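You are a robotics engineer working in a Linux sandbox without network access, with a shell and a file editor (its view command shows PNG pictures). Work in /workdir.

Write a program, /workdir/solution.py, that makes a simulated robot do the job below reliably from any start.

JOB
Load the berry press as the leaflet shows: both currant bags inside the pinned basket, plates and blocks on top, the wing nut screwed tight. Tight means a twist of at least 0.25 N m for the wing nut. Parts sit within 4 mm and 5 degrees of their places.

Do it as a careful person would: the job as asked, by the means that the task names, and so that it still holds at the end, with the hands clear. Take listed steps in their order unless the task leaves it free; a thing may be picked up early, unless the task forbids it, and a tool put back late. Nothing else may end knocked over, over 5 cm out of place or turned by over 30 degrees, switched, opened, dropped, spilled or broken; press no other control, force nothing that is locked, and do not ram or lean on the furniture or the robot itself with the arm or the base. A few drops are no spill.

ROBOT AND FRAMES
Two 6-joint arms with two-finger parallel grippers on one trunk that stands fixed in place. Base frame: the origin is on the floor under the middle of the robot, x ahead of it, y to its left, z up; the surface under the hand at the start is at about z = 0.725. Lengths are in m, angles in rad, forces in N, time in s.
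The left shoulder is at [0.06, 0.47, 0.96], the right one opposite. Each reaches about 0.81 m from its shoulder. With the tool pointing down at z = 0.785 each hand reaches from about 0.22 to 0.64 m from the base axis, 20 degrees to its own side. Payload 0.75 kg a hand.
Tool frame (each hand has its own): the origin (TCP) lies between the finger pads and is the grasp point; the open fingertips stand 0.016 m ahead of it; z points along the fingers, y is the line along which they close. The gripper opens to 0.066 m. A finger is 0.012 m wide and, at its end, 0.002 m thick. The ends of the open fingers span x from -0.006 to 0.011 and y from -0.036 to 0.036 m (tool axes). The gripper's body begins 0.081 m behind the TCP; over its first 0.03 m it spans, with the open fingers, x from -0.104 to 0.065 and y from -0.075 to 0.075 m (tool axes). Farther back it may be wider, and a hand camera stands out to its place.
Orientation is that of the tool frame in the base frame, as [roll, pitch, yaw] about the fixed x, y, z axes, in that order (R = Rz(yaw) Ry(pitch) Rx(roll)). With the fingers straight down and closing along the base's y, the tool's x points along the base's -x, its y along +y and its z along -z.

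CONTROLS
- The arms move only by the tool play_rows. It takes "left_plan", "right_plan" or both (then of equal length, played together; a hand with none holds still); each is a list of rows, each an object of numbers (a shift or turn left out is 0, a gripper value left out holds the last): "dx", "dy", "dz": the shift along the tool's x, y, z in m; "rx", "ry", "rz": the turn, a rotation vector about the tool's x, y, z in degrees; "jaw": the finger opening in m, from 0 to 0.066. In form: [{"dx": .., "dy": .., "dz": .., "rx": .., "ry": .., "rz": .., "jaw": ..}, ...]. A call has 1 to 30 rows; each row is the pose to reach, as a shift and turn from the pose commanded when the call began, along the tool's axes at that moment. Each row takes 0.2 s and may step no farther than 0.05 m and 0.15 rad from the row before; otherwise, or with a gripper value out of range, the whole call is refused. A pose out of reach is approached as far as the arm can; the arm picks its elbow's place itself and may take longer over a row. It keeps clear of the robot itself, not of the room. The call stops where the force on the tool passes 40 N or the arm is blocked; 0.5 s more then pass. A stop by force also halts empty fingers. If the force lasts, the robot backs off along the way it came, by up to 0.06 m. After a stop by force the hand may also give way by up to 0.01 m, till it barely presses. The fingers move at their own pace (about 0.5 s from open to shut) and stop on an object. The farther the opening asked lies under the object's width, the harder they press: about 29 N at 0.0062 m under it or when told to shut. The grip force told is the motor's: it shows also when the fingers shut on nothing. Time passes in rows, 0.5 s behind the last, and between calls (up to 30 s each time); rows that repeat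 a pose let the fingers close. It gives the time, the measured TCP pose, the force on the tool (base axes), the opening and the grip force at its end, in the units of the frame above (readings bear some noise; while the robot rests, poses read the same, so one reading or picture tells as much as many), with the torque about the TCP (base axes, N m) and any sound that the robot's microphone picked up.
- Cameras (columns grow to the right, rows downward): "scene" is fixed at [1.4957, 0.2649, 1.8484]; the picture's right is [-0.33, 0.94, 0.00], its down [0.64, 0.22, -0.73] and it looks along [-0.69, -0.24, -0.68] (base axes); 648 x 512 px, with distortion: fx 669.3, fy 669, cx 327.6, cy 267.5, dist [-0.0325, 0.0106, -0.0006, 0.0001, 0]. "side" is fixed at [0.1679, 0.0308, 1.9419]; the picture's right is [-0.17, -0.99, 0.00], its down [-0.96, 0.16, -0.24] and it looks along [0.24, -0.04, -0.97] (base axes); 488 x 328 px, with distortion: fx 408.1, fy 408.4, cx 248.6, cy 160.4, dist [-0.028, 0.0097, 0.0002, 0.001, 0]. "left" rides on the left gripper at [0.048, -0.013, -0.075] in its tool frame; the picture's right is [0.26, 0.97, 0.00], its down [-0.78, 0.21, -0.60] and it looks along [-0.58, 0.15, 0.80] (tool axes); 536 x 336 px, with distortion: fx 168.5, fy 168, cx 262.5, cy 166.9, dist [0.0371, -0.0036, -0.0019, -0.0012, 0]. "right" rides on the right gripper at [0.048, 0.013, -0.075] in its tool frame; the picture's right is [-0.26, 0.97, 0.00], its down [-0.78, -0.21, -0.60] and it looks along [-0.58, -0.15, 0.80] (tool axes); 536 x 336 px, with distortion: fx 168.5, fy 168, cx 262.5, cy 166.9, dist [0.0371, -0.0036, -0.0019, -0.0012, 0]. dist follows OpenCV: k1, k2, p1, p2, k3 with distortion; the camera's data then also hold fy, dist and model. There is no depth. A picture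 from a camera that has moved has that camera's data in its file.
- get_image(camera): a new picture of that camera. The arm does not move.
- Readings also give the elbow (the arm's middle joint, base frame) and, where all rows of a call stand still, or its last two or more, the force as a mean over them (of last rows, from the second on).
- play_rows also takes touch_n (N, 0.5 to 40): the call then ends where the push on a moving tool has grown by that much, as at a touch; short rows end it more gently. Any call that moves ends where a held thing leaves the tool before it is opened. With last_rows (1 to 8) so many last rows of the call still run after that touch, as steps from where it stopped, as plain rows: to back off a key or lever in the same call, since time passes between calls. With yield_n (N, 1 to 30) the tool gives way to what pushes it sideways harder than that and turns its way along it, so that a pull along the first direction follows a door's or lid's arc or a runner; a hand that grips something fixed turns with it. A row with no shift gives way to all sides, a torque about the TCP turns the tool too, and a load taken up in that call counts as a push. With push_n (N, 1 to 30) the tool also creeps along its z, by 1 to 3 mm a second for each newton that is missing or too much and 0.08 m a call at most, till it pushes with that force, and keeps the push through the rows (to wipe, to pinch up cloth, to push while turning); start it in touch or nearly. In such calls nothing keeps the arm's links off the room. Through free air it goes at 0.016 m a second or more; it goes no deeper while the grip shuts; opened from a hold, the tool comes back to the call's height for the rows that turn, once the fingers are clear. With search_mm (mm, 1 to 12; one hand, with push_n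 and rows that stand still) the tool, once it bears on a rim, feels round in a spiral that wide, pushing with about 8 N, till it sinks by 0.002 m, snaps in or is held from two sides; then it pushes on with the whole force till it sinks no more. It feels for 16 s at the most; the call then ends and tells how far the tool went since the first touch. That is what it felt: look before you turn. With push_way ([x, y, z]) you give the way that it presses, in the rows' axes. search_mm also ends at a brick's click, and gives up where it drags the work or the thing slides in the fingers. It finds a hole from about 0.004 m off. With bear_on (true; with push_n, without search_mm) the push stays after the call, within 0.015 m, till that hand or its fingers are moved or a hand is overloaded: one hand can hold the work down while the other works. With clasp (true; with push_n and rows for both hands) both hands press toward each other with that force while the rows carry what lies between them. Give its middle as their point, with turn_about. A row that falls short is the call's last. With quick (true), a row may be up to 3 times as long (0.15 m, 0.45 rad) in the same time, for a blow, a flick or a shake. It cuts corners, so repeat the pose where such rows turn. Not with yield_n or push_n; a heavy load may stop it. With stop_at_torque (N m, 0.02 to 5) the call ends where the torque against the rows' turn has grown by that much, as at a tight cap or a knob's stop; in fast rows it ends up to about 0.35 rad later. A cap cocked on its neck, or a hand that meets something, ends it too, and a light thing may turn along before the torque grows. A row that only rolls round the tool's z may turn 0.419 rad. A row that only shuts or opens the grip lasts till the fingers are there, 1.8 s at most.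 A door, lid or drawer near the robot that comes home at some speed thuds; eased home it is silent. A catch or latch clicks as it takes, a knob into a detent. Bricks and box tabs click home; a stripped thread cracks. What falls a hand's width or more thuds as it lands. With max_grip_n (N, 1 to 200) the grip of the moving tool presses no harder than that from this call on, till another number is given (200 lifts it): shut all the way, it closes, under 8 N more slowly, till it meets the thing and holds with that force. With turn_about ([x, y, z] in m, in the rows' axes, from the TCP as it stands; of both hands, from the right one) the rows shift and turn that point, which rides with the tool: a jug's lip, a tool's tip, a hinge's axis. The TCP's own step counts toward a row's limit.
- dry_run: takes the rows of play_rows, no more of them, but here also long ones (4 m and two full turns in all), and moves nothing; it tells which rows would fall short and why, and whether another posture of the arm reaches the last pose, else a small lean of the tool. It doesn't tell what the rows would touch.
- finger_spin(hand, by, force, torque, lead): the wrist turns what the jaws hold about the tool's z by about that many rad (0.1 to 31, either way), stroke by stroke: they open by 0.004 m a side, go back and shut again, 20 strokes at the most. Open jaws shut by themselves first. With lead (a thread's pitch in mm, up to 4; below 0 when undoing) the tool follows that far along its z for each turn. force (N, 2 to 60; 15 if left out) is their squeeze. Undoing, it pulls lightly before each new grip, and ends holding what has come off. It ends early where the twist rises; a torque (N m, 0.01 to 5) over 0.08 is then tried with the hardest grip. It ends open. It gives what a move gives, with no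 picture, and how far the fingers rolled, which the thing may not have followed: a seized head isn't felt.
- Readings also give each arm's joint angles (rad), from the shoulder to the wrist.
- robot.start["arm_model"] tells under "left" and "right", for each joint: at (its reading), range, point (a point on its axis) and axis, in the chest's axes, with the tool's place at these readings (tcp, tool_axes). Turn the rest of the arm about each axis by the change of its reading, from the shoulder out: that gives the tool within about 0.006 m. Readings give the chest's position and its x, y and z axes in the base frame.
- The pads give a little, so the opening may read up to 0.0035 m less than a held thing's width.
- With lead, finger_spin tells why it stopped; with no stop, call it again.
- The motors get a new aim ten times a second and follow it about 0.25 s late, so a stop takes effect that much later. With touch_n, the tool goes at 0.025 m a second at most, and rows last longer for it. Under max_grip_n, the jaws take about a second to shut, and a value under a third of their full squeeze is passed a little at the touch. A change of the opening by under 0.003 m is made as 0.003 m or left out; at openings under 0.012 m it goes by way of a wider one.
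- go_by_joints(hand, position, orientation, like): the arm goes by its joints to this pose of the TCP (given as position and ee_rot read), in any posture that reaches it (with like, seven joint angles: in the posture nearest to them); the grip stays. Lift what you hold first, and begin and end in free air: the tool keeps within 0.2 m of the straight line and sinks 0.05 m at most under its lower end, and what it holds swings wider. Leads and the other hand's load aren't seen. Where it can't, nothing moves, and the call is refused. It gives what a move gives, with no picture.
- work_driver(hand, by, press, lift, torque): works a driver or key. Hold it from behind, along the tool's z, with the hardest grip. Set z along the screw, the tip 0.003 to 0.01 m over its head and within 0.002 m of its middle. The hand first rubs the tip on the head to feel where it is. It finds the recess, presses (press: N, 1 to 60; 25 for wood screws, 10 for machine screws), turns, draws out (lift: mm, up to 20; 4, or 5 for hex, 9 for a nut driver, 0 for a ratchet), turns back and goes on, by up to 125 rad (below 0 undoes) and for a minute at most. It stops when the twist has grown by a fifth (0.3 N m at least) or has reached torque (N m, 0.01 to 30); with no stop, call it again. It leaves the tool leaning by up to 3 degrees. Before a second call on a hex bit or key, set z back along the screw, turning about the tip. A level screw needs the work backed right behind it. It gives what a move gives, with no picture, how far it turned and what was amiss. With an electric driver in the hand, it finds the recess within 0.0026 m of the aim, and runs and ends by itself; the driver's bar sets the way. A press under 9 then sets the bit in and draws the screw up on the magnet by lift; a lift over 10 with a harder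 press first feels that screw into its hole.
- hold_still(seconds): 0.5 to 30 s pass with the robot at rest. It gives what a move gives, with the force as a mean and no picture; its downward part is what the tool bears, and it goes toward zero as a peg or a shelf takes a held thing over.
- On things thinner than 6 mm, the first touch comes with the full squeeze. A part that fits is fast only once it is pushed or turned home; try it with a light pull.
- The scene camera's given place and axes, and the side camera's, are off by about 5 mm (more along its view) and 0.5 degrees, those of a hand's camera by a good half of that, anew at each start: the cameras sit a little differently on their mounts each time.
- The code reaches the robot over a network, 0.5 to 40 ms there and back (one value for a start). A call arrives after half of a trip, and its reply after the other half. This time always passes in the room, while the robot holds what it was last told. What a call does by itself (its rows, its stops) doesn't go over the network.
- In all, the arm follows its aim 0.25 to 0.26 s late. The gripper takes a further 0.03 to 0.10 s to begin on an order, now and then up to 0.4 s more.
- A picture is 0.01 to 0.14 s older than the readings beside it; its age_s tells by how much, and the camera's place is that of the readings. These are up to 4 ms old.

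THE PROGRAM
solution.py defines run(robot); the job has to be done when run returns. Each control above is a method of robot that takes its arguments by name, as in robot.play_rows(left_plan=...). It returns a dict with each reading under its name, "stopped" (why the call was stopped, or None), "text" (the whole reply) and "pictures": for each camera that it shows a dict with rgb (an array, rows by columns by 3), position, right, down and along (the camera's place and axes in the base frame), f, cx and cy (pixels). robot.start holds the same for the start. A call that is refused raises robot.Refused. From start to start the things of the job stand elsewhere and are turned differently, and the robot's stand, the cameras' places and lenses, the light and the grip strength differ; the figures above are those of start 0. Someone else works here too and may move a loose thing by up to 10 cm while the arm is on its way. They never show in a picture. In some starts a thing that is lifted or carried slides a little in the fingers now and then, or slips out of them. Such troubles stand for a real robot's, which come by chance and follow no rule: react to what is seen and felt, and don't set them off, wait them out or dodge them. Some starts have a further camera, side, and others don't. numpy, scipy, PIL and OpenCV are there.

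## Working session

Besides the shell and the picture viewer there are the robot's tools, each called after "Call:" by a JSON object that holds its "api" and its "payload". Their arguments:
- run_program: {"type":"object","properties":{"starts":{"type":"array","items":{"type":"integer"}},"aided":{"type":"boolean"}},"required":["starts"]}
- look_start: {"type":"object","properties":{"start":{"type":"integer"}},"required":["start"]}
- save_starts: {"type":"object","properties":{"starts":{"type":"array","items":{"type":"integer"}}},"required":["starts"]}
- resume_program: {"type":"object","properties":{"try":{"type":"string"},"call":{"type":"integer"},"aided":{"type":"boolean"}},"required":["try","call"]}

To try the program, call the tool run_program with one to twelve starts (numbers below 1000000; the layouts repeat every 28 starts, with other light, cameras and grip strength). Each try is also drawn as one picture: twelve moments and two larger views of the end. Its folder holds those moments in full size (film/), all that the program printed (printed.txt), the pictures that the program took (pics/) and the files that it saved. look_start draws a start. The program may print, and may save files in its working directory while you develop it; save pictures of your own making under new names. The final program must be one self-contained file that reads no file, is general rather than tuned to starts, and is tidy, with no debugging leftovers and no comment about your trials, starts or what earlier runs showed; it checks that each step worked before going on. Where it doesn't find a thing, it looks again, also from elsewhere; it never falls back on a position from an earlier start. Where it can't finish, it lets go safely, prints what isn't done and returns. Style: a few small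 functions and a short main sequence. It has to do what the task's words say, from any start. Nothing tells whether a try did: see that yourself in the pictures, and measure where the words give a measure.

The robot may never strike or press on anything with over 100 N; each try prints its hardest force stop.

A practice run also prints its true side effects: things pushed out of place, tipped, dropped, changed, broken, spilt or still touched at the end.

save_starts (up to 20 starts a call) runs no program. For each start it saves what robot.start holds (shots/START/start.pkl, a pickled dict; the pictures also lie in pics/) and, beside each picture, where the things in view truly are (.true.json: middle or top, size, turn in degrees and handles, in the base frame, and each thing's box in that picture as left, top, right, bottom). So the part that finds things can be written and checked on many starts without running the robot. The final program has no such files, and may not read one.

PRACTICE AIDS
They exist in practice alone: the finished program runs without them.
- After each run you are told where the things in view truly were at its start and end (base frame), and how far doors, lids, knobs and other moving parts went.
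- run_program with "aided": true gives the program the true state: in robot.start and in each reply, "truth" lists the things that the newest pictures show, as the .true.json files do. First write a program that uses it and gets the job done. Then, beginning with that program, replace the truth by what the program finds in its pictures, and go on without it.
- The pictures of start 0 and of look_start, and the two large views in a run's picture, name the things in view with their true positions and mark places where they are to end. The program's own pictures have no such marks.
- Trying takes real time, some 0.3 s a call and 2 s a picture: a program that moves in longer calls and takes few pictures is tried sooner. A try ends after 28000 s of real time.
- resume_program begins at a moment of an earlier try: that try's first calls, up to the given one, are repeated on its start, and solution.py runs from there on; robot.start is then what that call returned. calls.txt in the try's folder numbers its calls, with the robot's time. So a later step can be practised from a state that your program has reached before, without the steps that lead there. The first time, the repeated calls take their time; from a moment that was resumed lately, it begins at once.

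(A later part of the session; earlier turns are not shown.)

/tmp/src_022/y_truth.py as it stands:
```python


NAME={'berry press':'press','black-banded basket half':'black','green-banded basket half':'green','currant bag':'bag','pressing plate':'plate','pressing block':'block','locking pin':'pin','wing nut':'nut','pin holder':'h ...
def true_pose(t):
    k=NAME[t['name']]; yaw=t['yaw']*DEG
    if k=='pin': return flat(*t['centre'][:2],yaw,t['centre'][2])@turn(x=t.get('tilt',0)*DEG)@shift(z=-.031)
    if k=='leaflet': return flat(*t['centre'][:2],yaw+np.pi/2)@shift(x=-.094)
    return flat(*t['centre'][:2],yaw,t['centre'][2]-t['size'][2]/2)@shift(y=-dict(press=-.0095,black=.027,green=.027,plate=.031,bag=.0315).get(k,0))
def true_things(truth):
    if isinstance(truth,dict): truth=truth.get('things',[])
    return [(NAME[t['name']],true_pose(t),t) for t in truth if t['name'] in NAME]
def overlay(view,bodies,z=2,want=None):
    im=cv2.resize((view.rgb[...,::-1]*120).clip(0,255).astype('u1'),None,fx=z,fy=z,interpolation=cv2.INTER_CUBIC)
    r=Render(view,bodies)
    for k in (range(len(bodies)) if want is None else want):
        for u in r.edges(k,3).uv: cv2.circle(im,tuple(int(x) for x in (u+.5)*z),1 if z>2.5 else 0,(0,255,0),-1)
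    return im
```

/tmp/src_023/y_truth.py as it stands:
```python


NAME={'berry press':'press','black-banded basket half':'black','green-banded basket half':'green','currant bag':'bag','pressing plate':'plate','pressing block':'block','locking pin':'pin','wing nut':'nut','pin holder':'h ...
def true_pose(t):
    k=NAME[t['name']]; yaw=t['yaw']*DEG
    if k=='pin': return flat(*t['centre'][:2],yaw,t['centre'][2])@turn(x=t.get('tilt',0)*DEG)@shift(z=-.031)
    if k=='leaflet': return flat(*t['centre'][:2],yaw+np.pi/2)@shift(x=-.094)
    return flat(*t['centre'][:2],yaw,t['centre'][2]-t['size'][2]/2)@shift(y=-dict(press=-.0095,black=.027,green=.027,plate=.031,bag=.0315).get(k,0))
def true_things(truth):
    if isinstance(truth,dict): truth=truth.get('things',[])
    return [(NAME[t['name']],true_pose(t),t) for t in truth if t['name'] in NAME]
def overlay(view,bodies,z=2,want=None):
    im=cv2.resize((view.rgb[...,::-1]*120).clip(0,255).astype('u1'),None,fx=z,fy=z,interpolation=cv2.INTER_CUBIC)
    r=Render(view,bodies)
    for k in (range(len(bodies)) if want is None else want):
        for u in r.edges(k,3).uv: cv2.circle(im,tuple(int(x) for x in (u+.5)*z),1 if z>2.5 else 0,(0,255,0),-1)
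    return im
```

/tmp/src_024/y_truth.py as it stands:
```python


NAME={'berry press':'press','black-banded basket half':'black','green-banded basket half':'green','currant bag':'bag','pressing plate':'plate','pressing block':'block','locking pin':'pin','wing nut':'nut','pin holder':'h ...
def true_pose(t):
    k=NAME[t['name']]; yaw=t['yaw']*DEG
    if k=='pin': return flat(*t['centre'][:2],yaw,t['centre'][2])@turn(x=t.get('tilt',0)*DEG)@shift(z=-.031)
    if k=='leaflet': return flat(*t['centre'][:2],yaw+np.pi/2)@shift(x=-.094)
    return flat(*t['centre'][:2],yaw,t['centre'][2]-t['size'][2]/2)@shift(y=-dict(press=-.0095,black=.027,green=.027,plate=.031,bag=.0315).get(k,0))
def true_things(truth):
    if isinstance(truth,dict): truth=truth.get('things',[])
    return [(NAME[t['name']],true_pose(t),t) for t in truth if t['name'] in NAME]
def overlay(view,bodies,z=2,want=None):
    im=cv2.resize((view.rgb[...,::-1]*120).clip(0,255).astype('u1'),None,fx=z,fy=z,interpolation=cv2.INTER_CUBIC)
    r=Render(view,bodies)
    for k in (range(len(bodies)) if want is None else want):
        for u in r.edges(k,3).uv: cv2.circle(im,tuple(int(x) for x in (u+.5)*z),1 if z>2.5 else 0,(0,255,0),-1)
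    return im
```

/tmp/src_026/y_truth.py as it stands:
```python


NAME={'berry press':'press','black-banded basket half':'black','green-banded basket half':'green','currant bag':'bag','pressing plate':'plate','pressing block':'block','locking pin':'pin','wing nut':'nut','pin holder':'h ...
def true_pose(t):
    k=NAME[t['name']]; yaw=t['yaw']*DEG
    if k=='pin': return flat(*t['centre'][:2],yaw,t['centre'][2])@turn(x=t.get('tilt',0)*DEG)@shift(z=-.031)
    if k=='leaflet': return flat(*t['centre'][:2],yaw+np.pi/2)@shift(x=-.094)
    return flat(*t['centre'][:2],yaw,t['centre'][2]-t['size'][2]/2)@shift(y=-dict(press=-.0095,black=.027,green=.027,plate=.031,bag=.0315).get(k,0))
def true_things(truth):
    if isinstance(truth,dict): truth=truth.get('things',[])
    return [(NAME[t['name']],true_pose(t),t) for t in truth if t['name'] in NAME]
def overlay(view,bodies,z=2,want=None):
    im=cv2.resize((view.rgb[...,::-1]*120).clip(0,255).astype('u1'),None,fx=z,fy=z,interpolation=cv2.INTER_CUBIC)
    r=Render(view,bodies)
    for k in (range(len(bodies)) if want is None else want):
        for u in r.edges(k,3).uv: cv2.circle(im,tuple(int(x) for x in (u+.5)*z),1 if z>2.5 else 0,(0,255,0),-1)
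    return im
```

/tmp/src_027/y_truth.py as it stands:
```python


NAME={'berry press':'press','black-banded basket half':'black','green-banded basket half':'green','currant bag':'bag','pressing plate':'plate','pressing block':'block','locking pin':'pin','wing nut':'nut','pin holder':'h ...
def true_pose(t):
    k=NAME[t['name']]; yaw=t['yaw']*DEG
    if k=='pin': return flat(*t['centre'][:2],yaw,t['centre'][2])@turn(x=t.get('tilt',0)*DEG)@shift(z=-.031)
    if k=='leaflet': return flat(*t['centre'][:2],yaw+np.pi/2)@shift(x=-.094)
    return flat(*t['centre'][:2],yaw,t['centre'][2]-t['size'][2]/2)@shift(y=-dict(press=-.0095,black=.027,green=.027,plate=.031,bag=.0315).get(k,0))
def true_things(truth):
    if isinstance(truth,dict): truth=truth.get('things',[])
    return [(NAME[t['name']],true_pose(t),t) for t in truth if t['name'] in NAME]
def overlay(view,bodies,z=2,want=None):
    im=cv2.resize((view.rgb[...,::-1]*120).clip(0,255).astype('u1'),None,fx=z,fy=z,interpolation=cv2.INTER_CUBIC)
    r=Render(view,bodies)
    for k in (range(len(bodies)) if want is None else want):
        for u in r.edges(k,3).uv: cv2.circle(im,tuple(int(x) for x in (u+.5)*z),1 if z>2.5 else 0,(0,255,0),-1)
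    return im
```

```bash
cd /workdir; ls; wc -l src/*.py; cat mk.sh; cat src/a_*.py src/b_*.py
```

```text
__pycache__
dev
explib.py
lg
lg.py
mk.sh
mont.py
pics
py
runs
shots
solution.py
src
start0
top.py
tr.py
v
   86 src/a_geom.py
  124 src/b_shapes.py
  292 src/c_vision.py
  327 src/d_world.py
  178 src/e_arm.py
  105 src/f_plan.py
  191 src/g_grasp.py
  191 src/h_move.py
  235 src/i_job.py
   14 src/k_run.py
   19 src/t_ctl.py
   10 src/t_survey.py
   17 src/y_truth.py
   91 src/z_dbg.py
 1880 total
#!/bin/bash
# mk.sh [state.pkl] [extra.py]: development build
cd /workdir; cat src/[a-k]_*.py src/y_truth.py src/z_dbg.py > solution.py
[ -n "$1" ] && echo "RESUME='/workdir/$1'" >> solution.py
[ -n "$2" ] && cat $2 >> solution.py
python -m py_compile solution.py
"""Loads the berry press: bags, basket halves, pins, plates, blocks, wing nut.

The hand cameras fit edge models of the parts, which also corrects the arms' readings.
Each part is then carried to its place under visual control, and checked there.
"""
from collections import namedtuple
from contextlib import suppress
from copy import copy
from functools import partial
from itertools import groupby, product
from operator import attrgetter

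import cv2
import numpy as np
from numpy.linalg import inv, norm
from scipy.interpolate import interp1d
from scipy.linalg import block_diag
from scipy.spatial import cKDTree
from scipy.spatial.distance import cdist
from scipy.spatial.transform import Rotation

TABLE = 0.725
MM = 0.001
DEG = np.pi / 180
DOWN = np.diag([-1.0, 1.0, -1.0, 1.0])
OPEN, EMPTY = 0.066, 0.002  # Openings of the fingers.
PAD = np.array([3.4, 0, 11]) * MM  # Where the fingers take hold, in the tool frame.


class Trouble(Exception):
    """A step did not work out, and may be tried again."""


class Failure(Exception):
    """The job cannot be finished."""


# ---------------------------------------------------------------- poses

def pose(position=(0, 0, 0), rotation=None):
    T = np.eye(4)
    T[:3, 3] = position
    if rotation is not None:
        T[:3, :3] = rotation
    return T


def rot(vector):
    return cv2.Rodrigues(np.array(vector, float))[0]


def shift(x=0.0, y=0.0, z=0.0):
    return pose((x, y, z))


def turn(x=0.0, y=0.0, z=0.0):
    return pose(rotation=rot((x, y, z)))


def flat(x, y, yaw, z=TABLE):
    return shift(x, y, z) @ turn(z=yaw)


def heading(T):
    return np.arctan2(T[1, 0], T[0, 0])


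def apply(T, points):
    return points @ np.swapaxes(T[..., :3, :3], -1, -2) + T[..., None, :3, 3]


def nudge(T, step):
    """Shifts poses by step[:3] and turns them about their origin by step[3:], in base axes."""
    T = T.copy()
    T[..., :3, :3] = rot(step[3:]) @ T[..., :3, :3]
    T[..., :3, 3] += step[:3]
    return T


def gap(A, B):
    """The nudge that takes B to A."""
    return np.r_[A[:3, 3] - B[:3, 3], Rotation.from_matrix(A[:3, :3] @ B[:3, :3].T).as_rotvec()]


def spread(length, angle):
    return np.r_[np.broadcast_to(length, 3) * MM, np.broadcast_to(angle, 3) * DEG]


# ---------------------------------------------------------------- shapes (mm, as lists of quads)

# Colours of faces that look up, with the table as 1.
COLOURS = dict(table=(1, 1, 1), red=(1.25, .52, .5), steel=(1.4, 1.35, 1.35), wood=(1.5, 1.17, .8),
               dark=(.9, .66, .55), oak=(1.27, .94, .65), brass=(1.5, 1.12, .55), black=(.5, .48, .49),
               green=(.72, 1.15, .8), bag=(1.4, .98, 1.12), paper=(1.65, 1.6, 1.55), finger=(.4, .38, .36),
               hole=(.1, .1, .1))
MATERIALS = list(COLOURS)


def loft(rings, closed=True):
    rings = np.array(rings, float)
    ahead = np.roll(rings, -1, 1)
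    quads = np.stack([rings[:-1], ahead[:-1], ahead[1:], rings[1:]], 2)
    return (quads if closed else quads[:, :-1]).reshape(-1, 4, 3)


def lathe(profile, count=16, arc=None):
    a = np.linspace(*arc, count) if arc else np.linspace(0, 2 * np.pi, count, endpoint=False)
    return loft([np.c_[r * np.cos(a), r * np.sin(a), z + 0 * a] for r, z in profile], not arc)


def tube(inner, outer, bottom, top, *rest):
    return lathe([(inner, bottom), (outer, bottom), (outer, top), (inner, top), (inner, bottom)], *rest)


def segment(radius, chord, levels):
    """A D-shaped prism; levels are (scale, height) pairs."""
    edge = np.arcsin(chord / radius)
    a = np.linspace(edge, np.pi - edge, 25)
    outline = radius * np.c_[np.cos(a), np.sin(a)]
    middle = outline.mean(0)
    levels = [(0, levels[0][1]), *levels, (0, levels[-1][1])]
    return loft([np.c_[middle + (outline - middle) * scale, z + 0 * a] for scale, z in levels])


def box(x0, x1, y0, y1, z0, z1):
    low, high = [np.array([(x0, y0, z), (x1, y0, z), (x1, y1, z), (x0, y1, z)]) for z in (z0, z1)]
    return np.concatenate([loft([low, high]), [low[::-1], high]])


def around(quads, degrees):
    return np.concatenate([quads @ rot((0, 0, a * DEG)).T for a in degrees])


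class Mesh:
    """Coloured quads, with their edges and a cloud of surface points."""

    def __init__(self, **parts):
        self.quads = np.concatenate([q for quads in parts.values() for q in quads]) * MM
        self.material = np.concatenate([[MATERIALS.index(m)] * len(q) for m in parts for q in parts[m]])
        q = self.quads
        normal = np.cross(q[:, 2] - q[:, 0], q[:, 3] - q[:, 1])
        self.normal = normal / (norm(normal, axis=1)[:, None] + 1e-15)
        corners, edges = np.round(q * 1e5 + .01).astype(int), {}
        for face in np.flatnonzero(norm(normal, axis=1) > 1e-12):
            for k in range(4):
                a, b = sorted([tuple(corners[face, k]), tuple(corners[face, (k + 1) % 4])])
                if a != b:
                    edges.setdefault((self.material[face], a, b), [face, k, face])[2] = face
        face, k, other = np.array(list(edges.values())).T
        fold = np.where(face == other, 0, (self.normal[face] * self.normal[other]).sum(1))
        keep = fold < .9999
        self.faces, self.crease = np.c_[face, other][keep], fold[keep] < .8
        self.tails, self.heads = q[face, k][keep], q[face, (k + 1) % 4][keep]
        self.cloud, self.skin = self.cover(q), self.cover(q, 2 * MM)
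        self.foot = self.cloud[self.cloud[:, 2] < 4 * MM]
        self.crown = self.cloud[self.cloud[:, 2] > q[..., 2].max() - 4 * MM]
        main = self.cover(q[self.material == self.material[0]])
        self.middle, self.bulk = main.mean(0), norm(main.std(0))
        self.radius = norm(self.cloud - self.middle, axis=1).max()

    @staticmethod
    def cover(quads, spacing=4 * MM):
        points = []
        for a, b, c, d in quads:
            s = np.linspace(0, 1, 2 + int(max(norm(b - a), norm(c - d)) / spacing))[:, None, None]
            t = np.linspace(0, 1, 2 + int(max(norm(d - a), norm(c - b)) / spacing))[:, None]
            points.append(((a + (b - a) * s) * (1 - t) + (d + (c - d) * s) * t).reshape(-1, 3))
        points = np.concatenate(points)
        return points[np.unique(np.round(points / spacing), axis=0, return_index=True)[1]]


def basket_half(colour, eye):
    boards = [around(box(57, 63.2, -5.55, 5.55, 0, 100), np.linspace(13.9, 166.1, 11)),
              box(48.2, 64.9, 2, 6.2, 0, 99.9), box(-64.9, -48.2, 2, 6.2, 0, 99.9)]
    bands = [tube(63.7, 65.3, z, z + 13, 25, (.03, np.pi - .03)) for z in (12, eye)]
    eyes = around(tube(3.8, 8.5, eye + .3, eye + 12) + [77, 0, 0], (0, 180))
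    return Mesh(wood=boards, **{colour: bands + [eyes]})


# Sections of a finger along the tool's z: z, x from, x to, thickness.
FINGER = np.array([(-68, -8, 24, 18.5), (-57.3, -18, 35.5, 18.5), (-53.2, -19.2, 32.4, 18.5),
                   (-39, -15.6, 20.5, 22.2), (-15, -9.6, 15.7, 12.1), (16, -1.7, 8.7, 1.2)])


def finger(side):
    rings = [[(a, .24 + (16 - z) * .043, z), (b, .24 + (16 - z) * .043, z), (b, .24 + t, z), (a, .24 + t, z)]
             for z, a, b, t in [*FINGER, (16, 3, 3, 0)]]
    return Mesh(finger=[(loft(rings) * [1, side, 1])[:, ::side]])


FINGERS = {side: finger(side) for side in (1, -1)}
SHAPES = dict(
    press=Mesh(red=[lathe([(0, 28.3), (98.2, 28.3), (99.6, 47.8), (96.3, 47.8), (94, 33.6), (0, 33.6)], 60),
                    around(box(67.5, 75, -6.9, 6.9, 33.6, 42.7), range(30, 360, 60)),
                    box(-44.3, 44.3, -6.7, 6.7, 33.6, 41.6), box(-66.9, 66.9, -1.2, 1.2, 33.6, 40.1),
                    tube(0, 5.7, 97, 119) @ rot((np.pi / 2, 0, 0)).T + [0, 0, 33]],
               steel=[tube(0, 5.7, 33.6, 175)]),
    black=basket_half("black", 72),
    green=basket_half("green", 86),
    bag=Mesh(bag=[segment(54, 9, [(.92, 0), (.99, 7.7), (.968, 57.7), (.953, 65.9), (.948, 67.9)])]),
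    plate=Mesh(wood=[segment(55.2, 7.3, [(1, 0), (1, 11.3)]), box(-37.8, 37.8, 22, 35.7, 11.3, 27.6),
                     *[box(a, b, 22, 35.7, 27.6, 33.4) for a, b in ((-37.8, -33.1), (-8.8, 8.8), (33.1, 37.8))]]),
    holder=Mesh(oak=[box(-45, 45, -25, 25, 0, 34)]),
    block=Mesh(dark=[box(-11, 11, -40, 40, 0, 23.8)]),
    nut=Mesh(black=[lathe([(0, 0), (27.1, 0), (27.1, 6.2), (16.8, 11), (14.8, 37.5), (13.4, 39.3), (6.2, 39.3)], 32),
                    around(box(13.4, 44.5, -4.1, 4.1, 21.3, 35.6), (0, 180))],
             hole=[lathe([(6.2, 39.3), (6.2, 5), (0, 5)])]),
    pin=Mesh(brass=[lathe([(0, 40.3), (7.8, 40.3), (7.8, 60.2), (5.9, 62), (0, 62)])],
             steel=[lathe([(0, 0), (1, 0), (3, 8.9), (3, 40.3)], 12)]),
    leaflet=Mesh(paper=[box(-2, 2, -210, 210, 0, 325) @ rot((0, 35 * DEG, 0)).T]))
```

```bash
cd /workdir; cat src/c_*.py
```

```text
# ---------------------------------------------------------------- pictures

def tint(rgb):
    """Brightness and two colour axes, on which shade counts for little."""
    return np.log(np.asarray(rgb, "f4") + .08) @ np.float32([[.2, .9, .5], [.2, -.9, .5], [.2, 0, -1]])


def painted(colour, up):
    return tint(colour * (.62 + .38 * np.clip(up, -.4, 1))[..., None])


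def pick(image, uv):
    """Interpolated pixel values at an array of picture positions."""
    where = uv.reshape(len(uv), -1, 2).astype("f4")
    return cv2.remap(image, where, None, cv2.INTER_LINEAR, borderMode=cv2.BORDER_REPLICATE).reshape(*uv.shape[:-1], -1)


def lookup(image, uv):
    """The pixel values nearest to a list of picture positions."""
    u, v = np.rint(uv).clip(0, np.array(image.shape[::-1]) - 1).astype(int).T
    return image[v, u]


def table_grid(cell, height=0.0):
    x, y = np.meshgrid(np.arange(.17, .88, cell), np.arange(-.66, .66, cell), indexing="ij")
    return np.stack([x, y, 0 * x + TABLE + height], -1)


def table_grey(samples, earlier):
    """The table's colour among some pixels, given what it was in the camera's earlier pictures."""
    grey = np.median(earlier or [(150, 150, 150)], 0)
    for _ in range(2):
        off = tint(samples / grey) - tint((1, 1, 1))
        alike = samples[(norm(off[:, 1:], axis=1) < .06 + .25 / (1 + len(earlier))) & (off[:, 0] > -.4)]
        grey = np.median(alike, 0) if len(alike) > 60 else grey
    return grey.astype("f4")


class View:
    """An undistorted picture, scaled to the table's grey. T is the camera's pose."""

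    def __init__(self, picture, greys):
        self.K = np.array([[picture["f"], 0, picture["cx"]], [0, picture["fy"], picture["cy"]], [0, 0, 1]])
        axes = np.c_[picture["right"], picture["down"], picture["along"]]
        self.T = pose(picture["position"], Rotation.from_matrix(axes).as_matrix())
        rgb, inside = [cv2.undistort(image, self.K, np.array(picture["dist"]))
                       for image in (picture["rgb"], np.full(picture["rgb"].shape[:2], 255, "u1"))]
        self.valid = cv2.erode((inside > 254).astype("u1"), np.ones((5, 5)), borderValue=0) > 0
        uv = self.project(table_grid(.01)[8:42, 15:-15].reshape(-1, 3))
        uv = uv[((uv > 15) & (uv < [rgb.shape[1] - 15, .45 * rgb.shape[0]])).all(1)].astype(int)
        self.grey = table_grey(rgb[uv[:, 1], uv[:, 0]], greys)
        self.rgb = cv2.GaussianBlur(rgb / self.grey, (0, 0), .7)
        self.tint = tint(self.rgb)
        self.soft = cv2.GaussianBlur(self.tint, (0, 0), 2)

    def pixels(self, points):
        """Picture positions of points in the camera's frame."""
        return points[..., :2] / np.maximum(points[..., 2:], 1e-4) * self.K[[0, 1], [0, 1]] + self.K[:2, 2]

    def project(self, points):
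        return self.pixels(apply(inv(self.T), points))

    def raster(self, quads):
        """For each pixel the nearest quad's number (from 1) and its inverse depth."""
        height, width = self.valid.shape
        uv = self.pixels(quads)
        normal = np.cross(quads[:, 2] - quads[:, 0], quads[:, 3] - quads[:, 1])
        offset = (normal * quads[:, 0]).sum(1)

        def spans(start, end, limit):
            start, end = np.ceil([start, end]).clip(0, limit).astype(int)
            count = np.maximum(end - start, 0)
            return count, np.arange(count.sum()) - np.repeat(np.cumsum(count) - count - start, count)

        facing = (offset < 0) & (quads[..., 2].min(1) > .004)
        count, y = spans(uv[..., 1].min(1), uv[..., 1].max(1) * facing, height)
        face = np.repeat(np.arange(len(quads)), count)
        a, b = uv[face], np.roll(uv[face], -1, 1)
        t = (y[:, None] - a[..., 1]) / (b[..., 1] - a[..., 1] + 1e-9)
        cut, hit = a[..., 0] + t * (b[..., 0] - a[..., 0]), (t >= 0) & (t <= 1)
        count, x = spans(np.where(hit, cut, 1e9).min(1), np.where(hit, cut, -1).max(1), width)
        plane = normal[face] / offset[face, None] @ inv(self.K)
        near = np.repeat(plane[:, 0], count) * x + np.repeat(plane[:, 1] * y + plane[:, 2], count)
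        buffer = np.zeros(height * width, np.int64)
        np.maximum.at(buffer, np.repeat(y * width, count) + x,
                      (near * 1e6).astype(np.int64) << 16 | np.repeat(face + 1, count))
        buffer = buffer.reshape(height, width)
        return buffer & 0xffff, (buffer >> 16).astype("f4") * 1e-6

    def relief(self):
        """Where the picture has edges, whatever their colour and contrast."""
        slope = norm([cv2.Sobel(self.tint, -1, *way) for way in ((1, 0), (0, 1))], axis=(0, 3))
        slope = (slope / (slope + .3)).astype("f4")
        return slope - cv2.GaussianBlur(slope, (0, 0), 2.5)

    def window(self, centre, radius):
        """The part of the view round a point of the room."""
        part = copy(self)
        size = int(radius * self.K[0, 0] * 1.5 / max(apply(inv(self.T), centre[None])[0, 2], .03)) + 12
        u, v = self.project(centre[None])[0].clip(0, self.valid.shape[::-1]).astype(int)
        left, top = max(u - size, 0), max(v - size, 0)
        for layer in ("valid", "rgb", "tint", "soft"):
            setattr(part, layer, getattr(self, layer)[top:v + size, left:u + size].copy())
        part.valid[[0, -1]] = part.valid[:, [0, -1]] = False
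        part.K = self.K - [[0, 0, left], [0, 0, top], [0, 0, 0]]
        return part


class Render:
    """What a view should show of bodies, given as (mesh, pose) pairs."""

    def __init__(self, view, bodies):
        self.view, self.bodies = view, bodies
        self.face, self.near = view.raster(np.concatenate([apply(inv(view.T) @ T, m.quads) for m, T in bodies]))
        self.material = material = np.concatenate([[0]] + [m.material for m, _ in bodies])
        up = np.concatenate([[1]] + [m.normal @ T[2, :3] for m, T in bodies])
        self.colour = painted(np.array(list(COLOURS.values()))[material], up)
        self.body = np.repeat(np.arange(-1, len(bodies)), [1] + [len(m.quads) for m, _ in bodies])
        fingers = (material == MATERIALS.index("finger"))[self.face].astype("u1")
        self.free = view.valid & (cv2.dilate(fingers, np.ones((9, 9))) == 0)
        self.far = cv2.erode(self.near, np.ones((3, 3)))

    def edges(self, index, spacing=4):
        """Points on a body's visible edges, with their normals and the expected step in tint."""
        view, (mesh, T) = self.view, self.bodies[index]
        M = inv(view.T) @ T
        front = (((inv(M)[:3, 3] - mesh.quads[:, 0]) * mesh.normal).sum(1) > 0)[mesh.faces]
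        a, b = apply(M, mesh.tails), apply(M, mesh.heads)
        shown = np.flatnonzero(((front[:, 0] != front[:, 1]) | mesh.crease & front[:, 0])
                               & (a[:, 2] > .01) & (b[:, 2] > .01))
        run = view.pixels(b[shown]) - view.pixels(a[shown])
        length = norm(run, axis=1).clip(1e-6, 600)
        ends = np.r_[0, np.cumsum(length)]
        along = np.arange(spacing / 2, ends[-1], spacing)
        k = np.searchsorted(ends, along) - 1
        t, edge = ((along - ends[k]) / length[k])[:, None], shown[k]
        points = mesh.tails[edge] + t * (mesh.heads - mesh.tails)[edge]
        local = apply(M, points)
        uv, normal = view.pixels(local), run[k][:, ::-1] * [1, -1] / norm(run[k], axis=1)[:, None].clip(1e-6)
        step = self.colour[lookup(self.face, uv + 1.3 * normal)] - self.colour[lookup(self.face, uv - 1.3 * normal)]
        free = view.valid if mesh in FINGERS.values() else self.free
        ok = lookup(free, uv) & (lookup(self.far, uv) * (local[:, 2] - .0015) < 1) & (norm(step, axis=1) > .08)
        return Edges(view, points[ok], uv[ok], normal[ok], step[ok])

    def shown(self, index):
        """The share of a body that lies in the picture and is not hidden by others."""
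        mesh, T = self.bodies[index]
        uv = self.view.project(apply(T, mesh.cloud[::3]))
        return (lookup(self.free, uv) & np.isin(self.body[lookup(self.face, uv)], (-1, index))).mean()

    def likeness(self, index):
        """How well the picture's colours agree with a body's, from 0 to 1."""
        mask = (self.body[self.face] == index) & self.free
        miss = self.view.tint[mask] - self.colour[self.face[mask]]
        return np.exp(-(miss ** 2).sum(1) / .12).sum() / (mask.sum() + 1)

    def gain(self, index):
        """How many pixels a body explains better than the bare table does."""
        mask = (self.body[self.face] == index) & self.free
        body, table = [np.exp(-((self.view.tint[mask] - colour) ** 2).sum(1) / .06).sum()
                       for colour in (self.colour[self.face[mask]], self.colour[0])]
        return body - table

    def search(self, indices, scatter, pivot, tries=400):
        """The nudge of these bodies about a pivot that best lays their outlines on the picture's."""
        view, edges = self.view, [self.edges(k) for k in indices]
        if sum(len(e.uv) for e in edges) < LEAST_EDGES:
            return np.zeros(6)
        points = np.concatenate([apply(self.bodies[k][1], e.points) for k, e in zip(indices, edges)])
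        uv, across = np.concatenate([e.uv for e in edges]), 3 * np.concatenate([e.normal for e in edges])
        drawn = cv2.GaussianBlur(self.colour[self.face], (0, 0), 2)
        step = pick(drawn, uv + across) - pick(drawn, uv - across)
        weight = (step ** 2).sum(1) + 1e-6
        random = np.random.default_rng(0)
        k = random.choice(len(points), min(tries // 3, 200), p=weight / weight.sum())
        points, across, step, weight = points[k] - pivot, across[k], step[k], weight[k]
        best, free = np.zeros((1, 6)), self.free.astype("f4")
        for scale in (1, .4, .2, .1):
            z = np.r_[best, best[random.integers(len(best), size=tries)] + scale * random.normal(size=(tries, 6))]
            turns = Rotation.from_rotvec(z[:, 3:] * scatter[3:]).as_matrix()
            uv = view.project(points @ turns.transpose(0, 2, 1) + (z[:, :3] * scatter[:3] + pivot)[:, None])
            seen, found = pick(free, uv)[..., 0], pick(view.soft, uv + across) - pick(view.soft, uv - across)
            match = (2 * (found * step).sum(2) / ((found ** 2).sum(2) + weight)).clip(0) ** 2
            score = (match * seen + .15 * (1 - seen)).mean(1) - .002 * (z ** 2).sum(1)
            best = z[np.argsort(-score)[:int(2 + 25 * scale)]]
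        return best[0] * scatter


class Edges:
    """Model edge points, and the edges of the picture that lie across them."""

    def __init__(self, view, points, uv, normal, step):
        self.view, self.points, self.uv, self.normal, self.step = view, points, uv, normal, step

    def scan(self, reach):
        offsets = np.arange(-reach - 2, reach + 3.)
        line = self.uv[:, None] + offsets[:, None] * self.normal[:, None]
        aside = 1.3 * self.normal[:, None, ::-1] * [1, -1]

        def slope(image):
            profile = (pick(image, line) + pick(image, line + aside) + pick(image, line - aside)) / 3
            return profile[:, 2:] - profile[:, :-2]

        size, g = norm(self.step, axis=1)[:, None], slope(self.view.tint)
        r = ((g * self.step[:, None]).sum(2) / size).clip(0) ** 2 / (norm(g, axis=2) + 1e-3)
        peak = r[:, 1:-1]
        self.strength = ((peak >= r[:, :-2]) & (peak > r[:, 2:])) * peak ** 2 / (peak ** 2 + (.3 * size) ** 2 + .0009)
        g = slope(self.view.rgb)
        a, b, c = [(part * g[:, 1:-1]).sum(2) for part in (g[:, :-2], g[:, 1:-1], g[:, 2:])]
        self.offsets = offsets[2:-2] + (.5 * (c - a) / (2 * b - a - c).clip(1e-6)).clip(-1, 1)
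        return self

    def pull(self, T, blur):
        """For the body at T: normal equations for nudging it onto the picture's edges, and the share that fits."""
        view, world = self.view, apply(T, self.points)
        local = apply(inv(view.T), world)
        now = ((view.pixels(local) - self.uv) * self.normal).sum(1)
        weights = self.strength * np.exp(-.5 * ((self.offsets - now[:, None]) / blur) ** 2)
        total = weights.sum(1)
        miss, trust = (weights * self.offsets).sum(1) / (total + 1e-9) - now, total / (total + .15)
        g = self.normal * view.K[[0, 1], [0, 1]] / local[:, 2:]
        g = np.c_[g, -(g * local[:, :2]).sum(1) / local[:, 2]] @ view.T[:3, :3].T
        J = np.c_[g, np.cross(world - T[:3, 3], g)]
        # Errors along one outline are alike, so many points tell little more than some dozens.
        weighted = J.T * trust / (blur ** 2 * (3 + trust.sum() / 25))
        return weighted @ J, weighted @ miss, trust.mean()


# Rounds of edge fitting: how many pixels to scan, and the blurs to use in turn.
ROUNDS = ((8, (4, 4, 3, 2, 2)), (5, (2, 2, 1.5, 1.5)), (3, (1.2, 1.2, 1, 1)))
LEAST_EDGES = 12


def lever(point, pivot):
    """Turns a nudge about a pivot into the same nudge about another point."""
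    A = np.eye(6)
    A[:3, 3:] = np.cross(point - pivot, np.eye(3))
    return A


def fit(view, mesh, start, scatter, others):
    """Fits one body among others to the view. Gives its pose and how good the fit is."""
    T, prior, share = start, np.diag(1 / scatter ** 2), 0
    for reach, blurs in ROUNDS:
        render = Render(view, [(mesh, T)] + others)
        edges = render.edges(0, 3)
        if len(edges.uv) < LEAST_EDGES:
            return T, 0
        edges.scan(reach)
        for blur in blurs:
            H, b, share = edges.pull(T, blur)
            T = nudge(T, np.linalg.solve(H + prior, b - prior @ gap(T, start)))
    return T, share * render.likeness(0) ** .5


def tip_scores(view, poses):
    """For poses of a pin: how well the picture shows a grey shaft that ends in a point just there."""
    def at(points):
        return pick(view.tint, view.project(apply(poses, MM * (np.array(points) + [slide, 0, 0]))))

    scores = []
    for slide in np.linspace(-1.5, 1.5, 5):
        shaft = np.median(at([(x, 0, z) for z in (12, 15, 18, 21) for x in (-1.5, 0, 1.5)]), 1)
        inside, beyond, beside = [np.exp(-((at(points) - shaft[:, None]) ** 2).sum(2) / .03).mean(1) for points in (
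            [(x * z / 6, 0, z) for z in (2.5, 4, 6, 8, 11) for x in (-1, 0, 1)],
            [(x, 0, z) for z in (-1.5, -3, -5) for x in (-1, 0, 1)],
            [(x * (2.5 + .28 * z), 0, z) for z in (0, 2, 4, 6) for x in (-1, 1)])]
        scores.append((inside - (beyond + beside) / 2) * np.exp(-((shaft - tint((.75, .68, .65))) ** 2).sum(1) / .16))
    return np.max(scores, 0)


def finger_bodies(tool, width):
    return [(mesh, tool @ shift(y=side * width / 2)) for side, mesh in FINGERS.items()]


def camera_mount(view, read, width):
    """The camera's pose in the tool frame, from the fingers' outlines."""
    view.T = given = inv(read) @ view.T
    bodies, prior = finger_bodies(np.eye(4), width), np.diag(1 / spread(2.5, .25) ** 2)
    for reach, blurs in ((14, (7, 7, 5, 5, 3.5, 3.5)), *ROUNDS):
        render = Render(view, bodies)
        edges = [render.edges(k).scan(reach) for k in (0, 1)]
        for blur in blurs:
            H, b = prior, -prior @ gap(view.T, given)
            for edge, (_, T) in zip(edges, bodies):
                A = -lever(T[:3, 3], view.T[:3, 3])
                part = edge.pull(T, blur)
                H, b = H + A.T @ part[0] @ A, b + A.T @ part[1]
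            view.T = nudge(view.T, np.linalg.solve(H, b))
    return view.T
```

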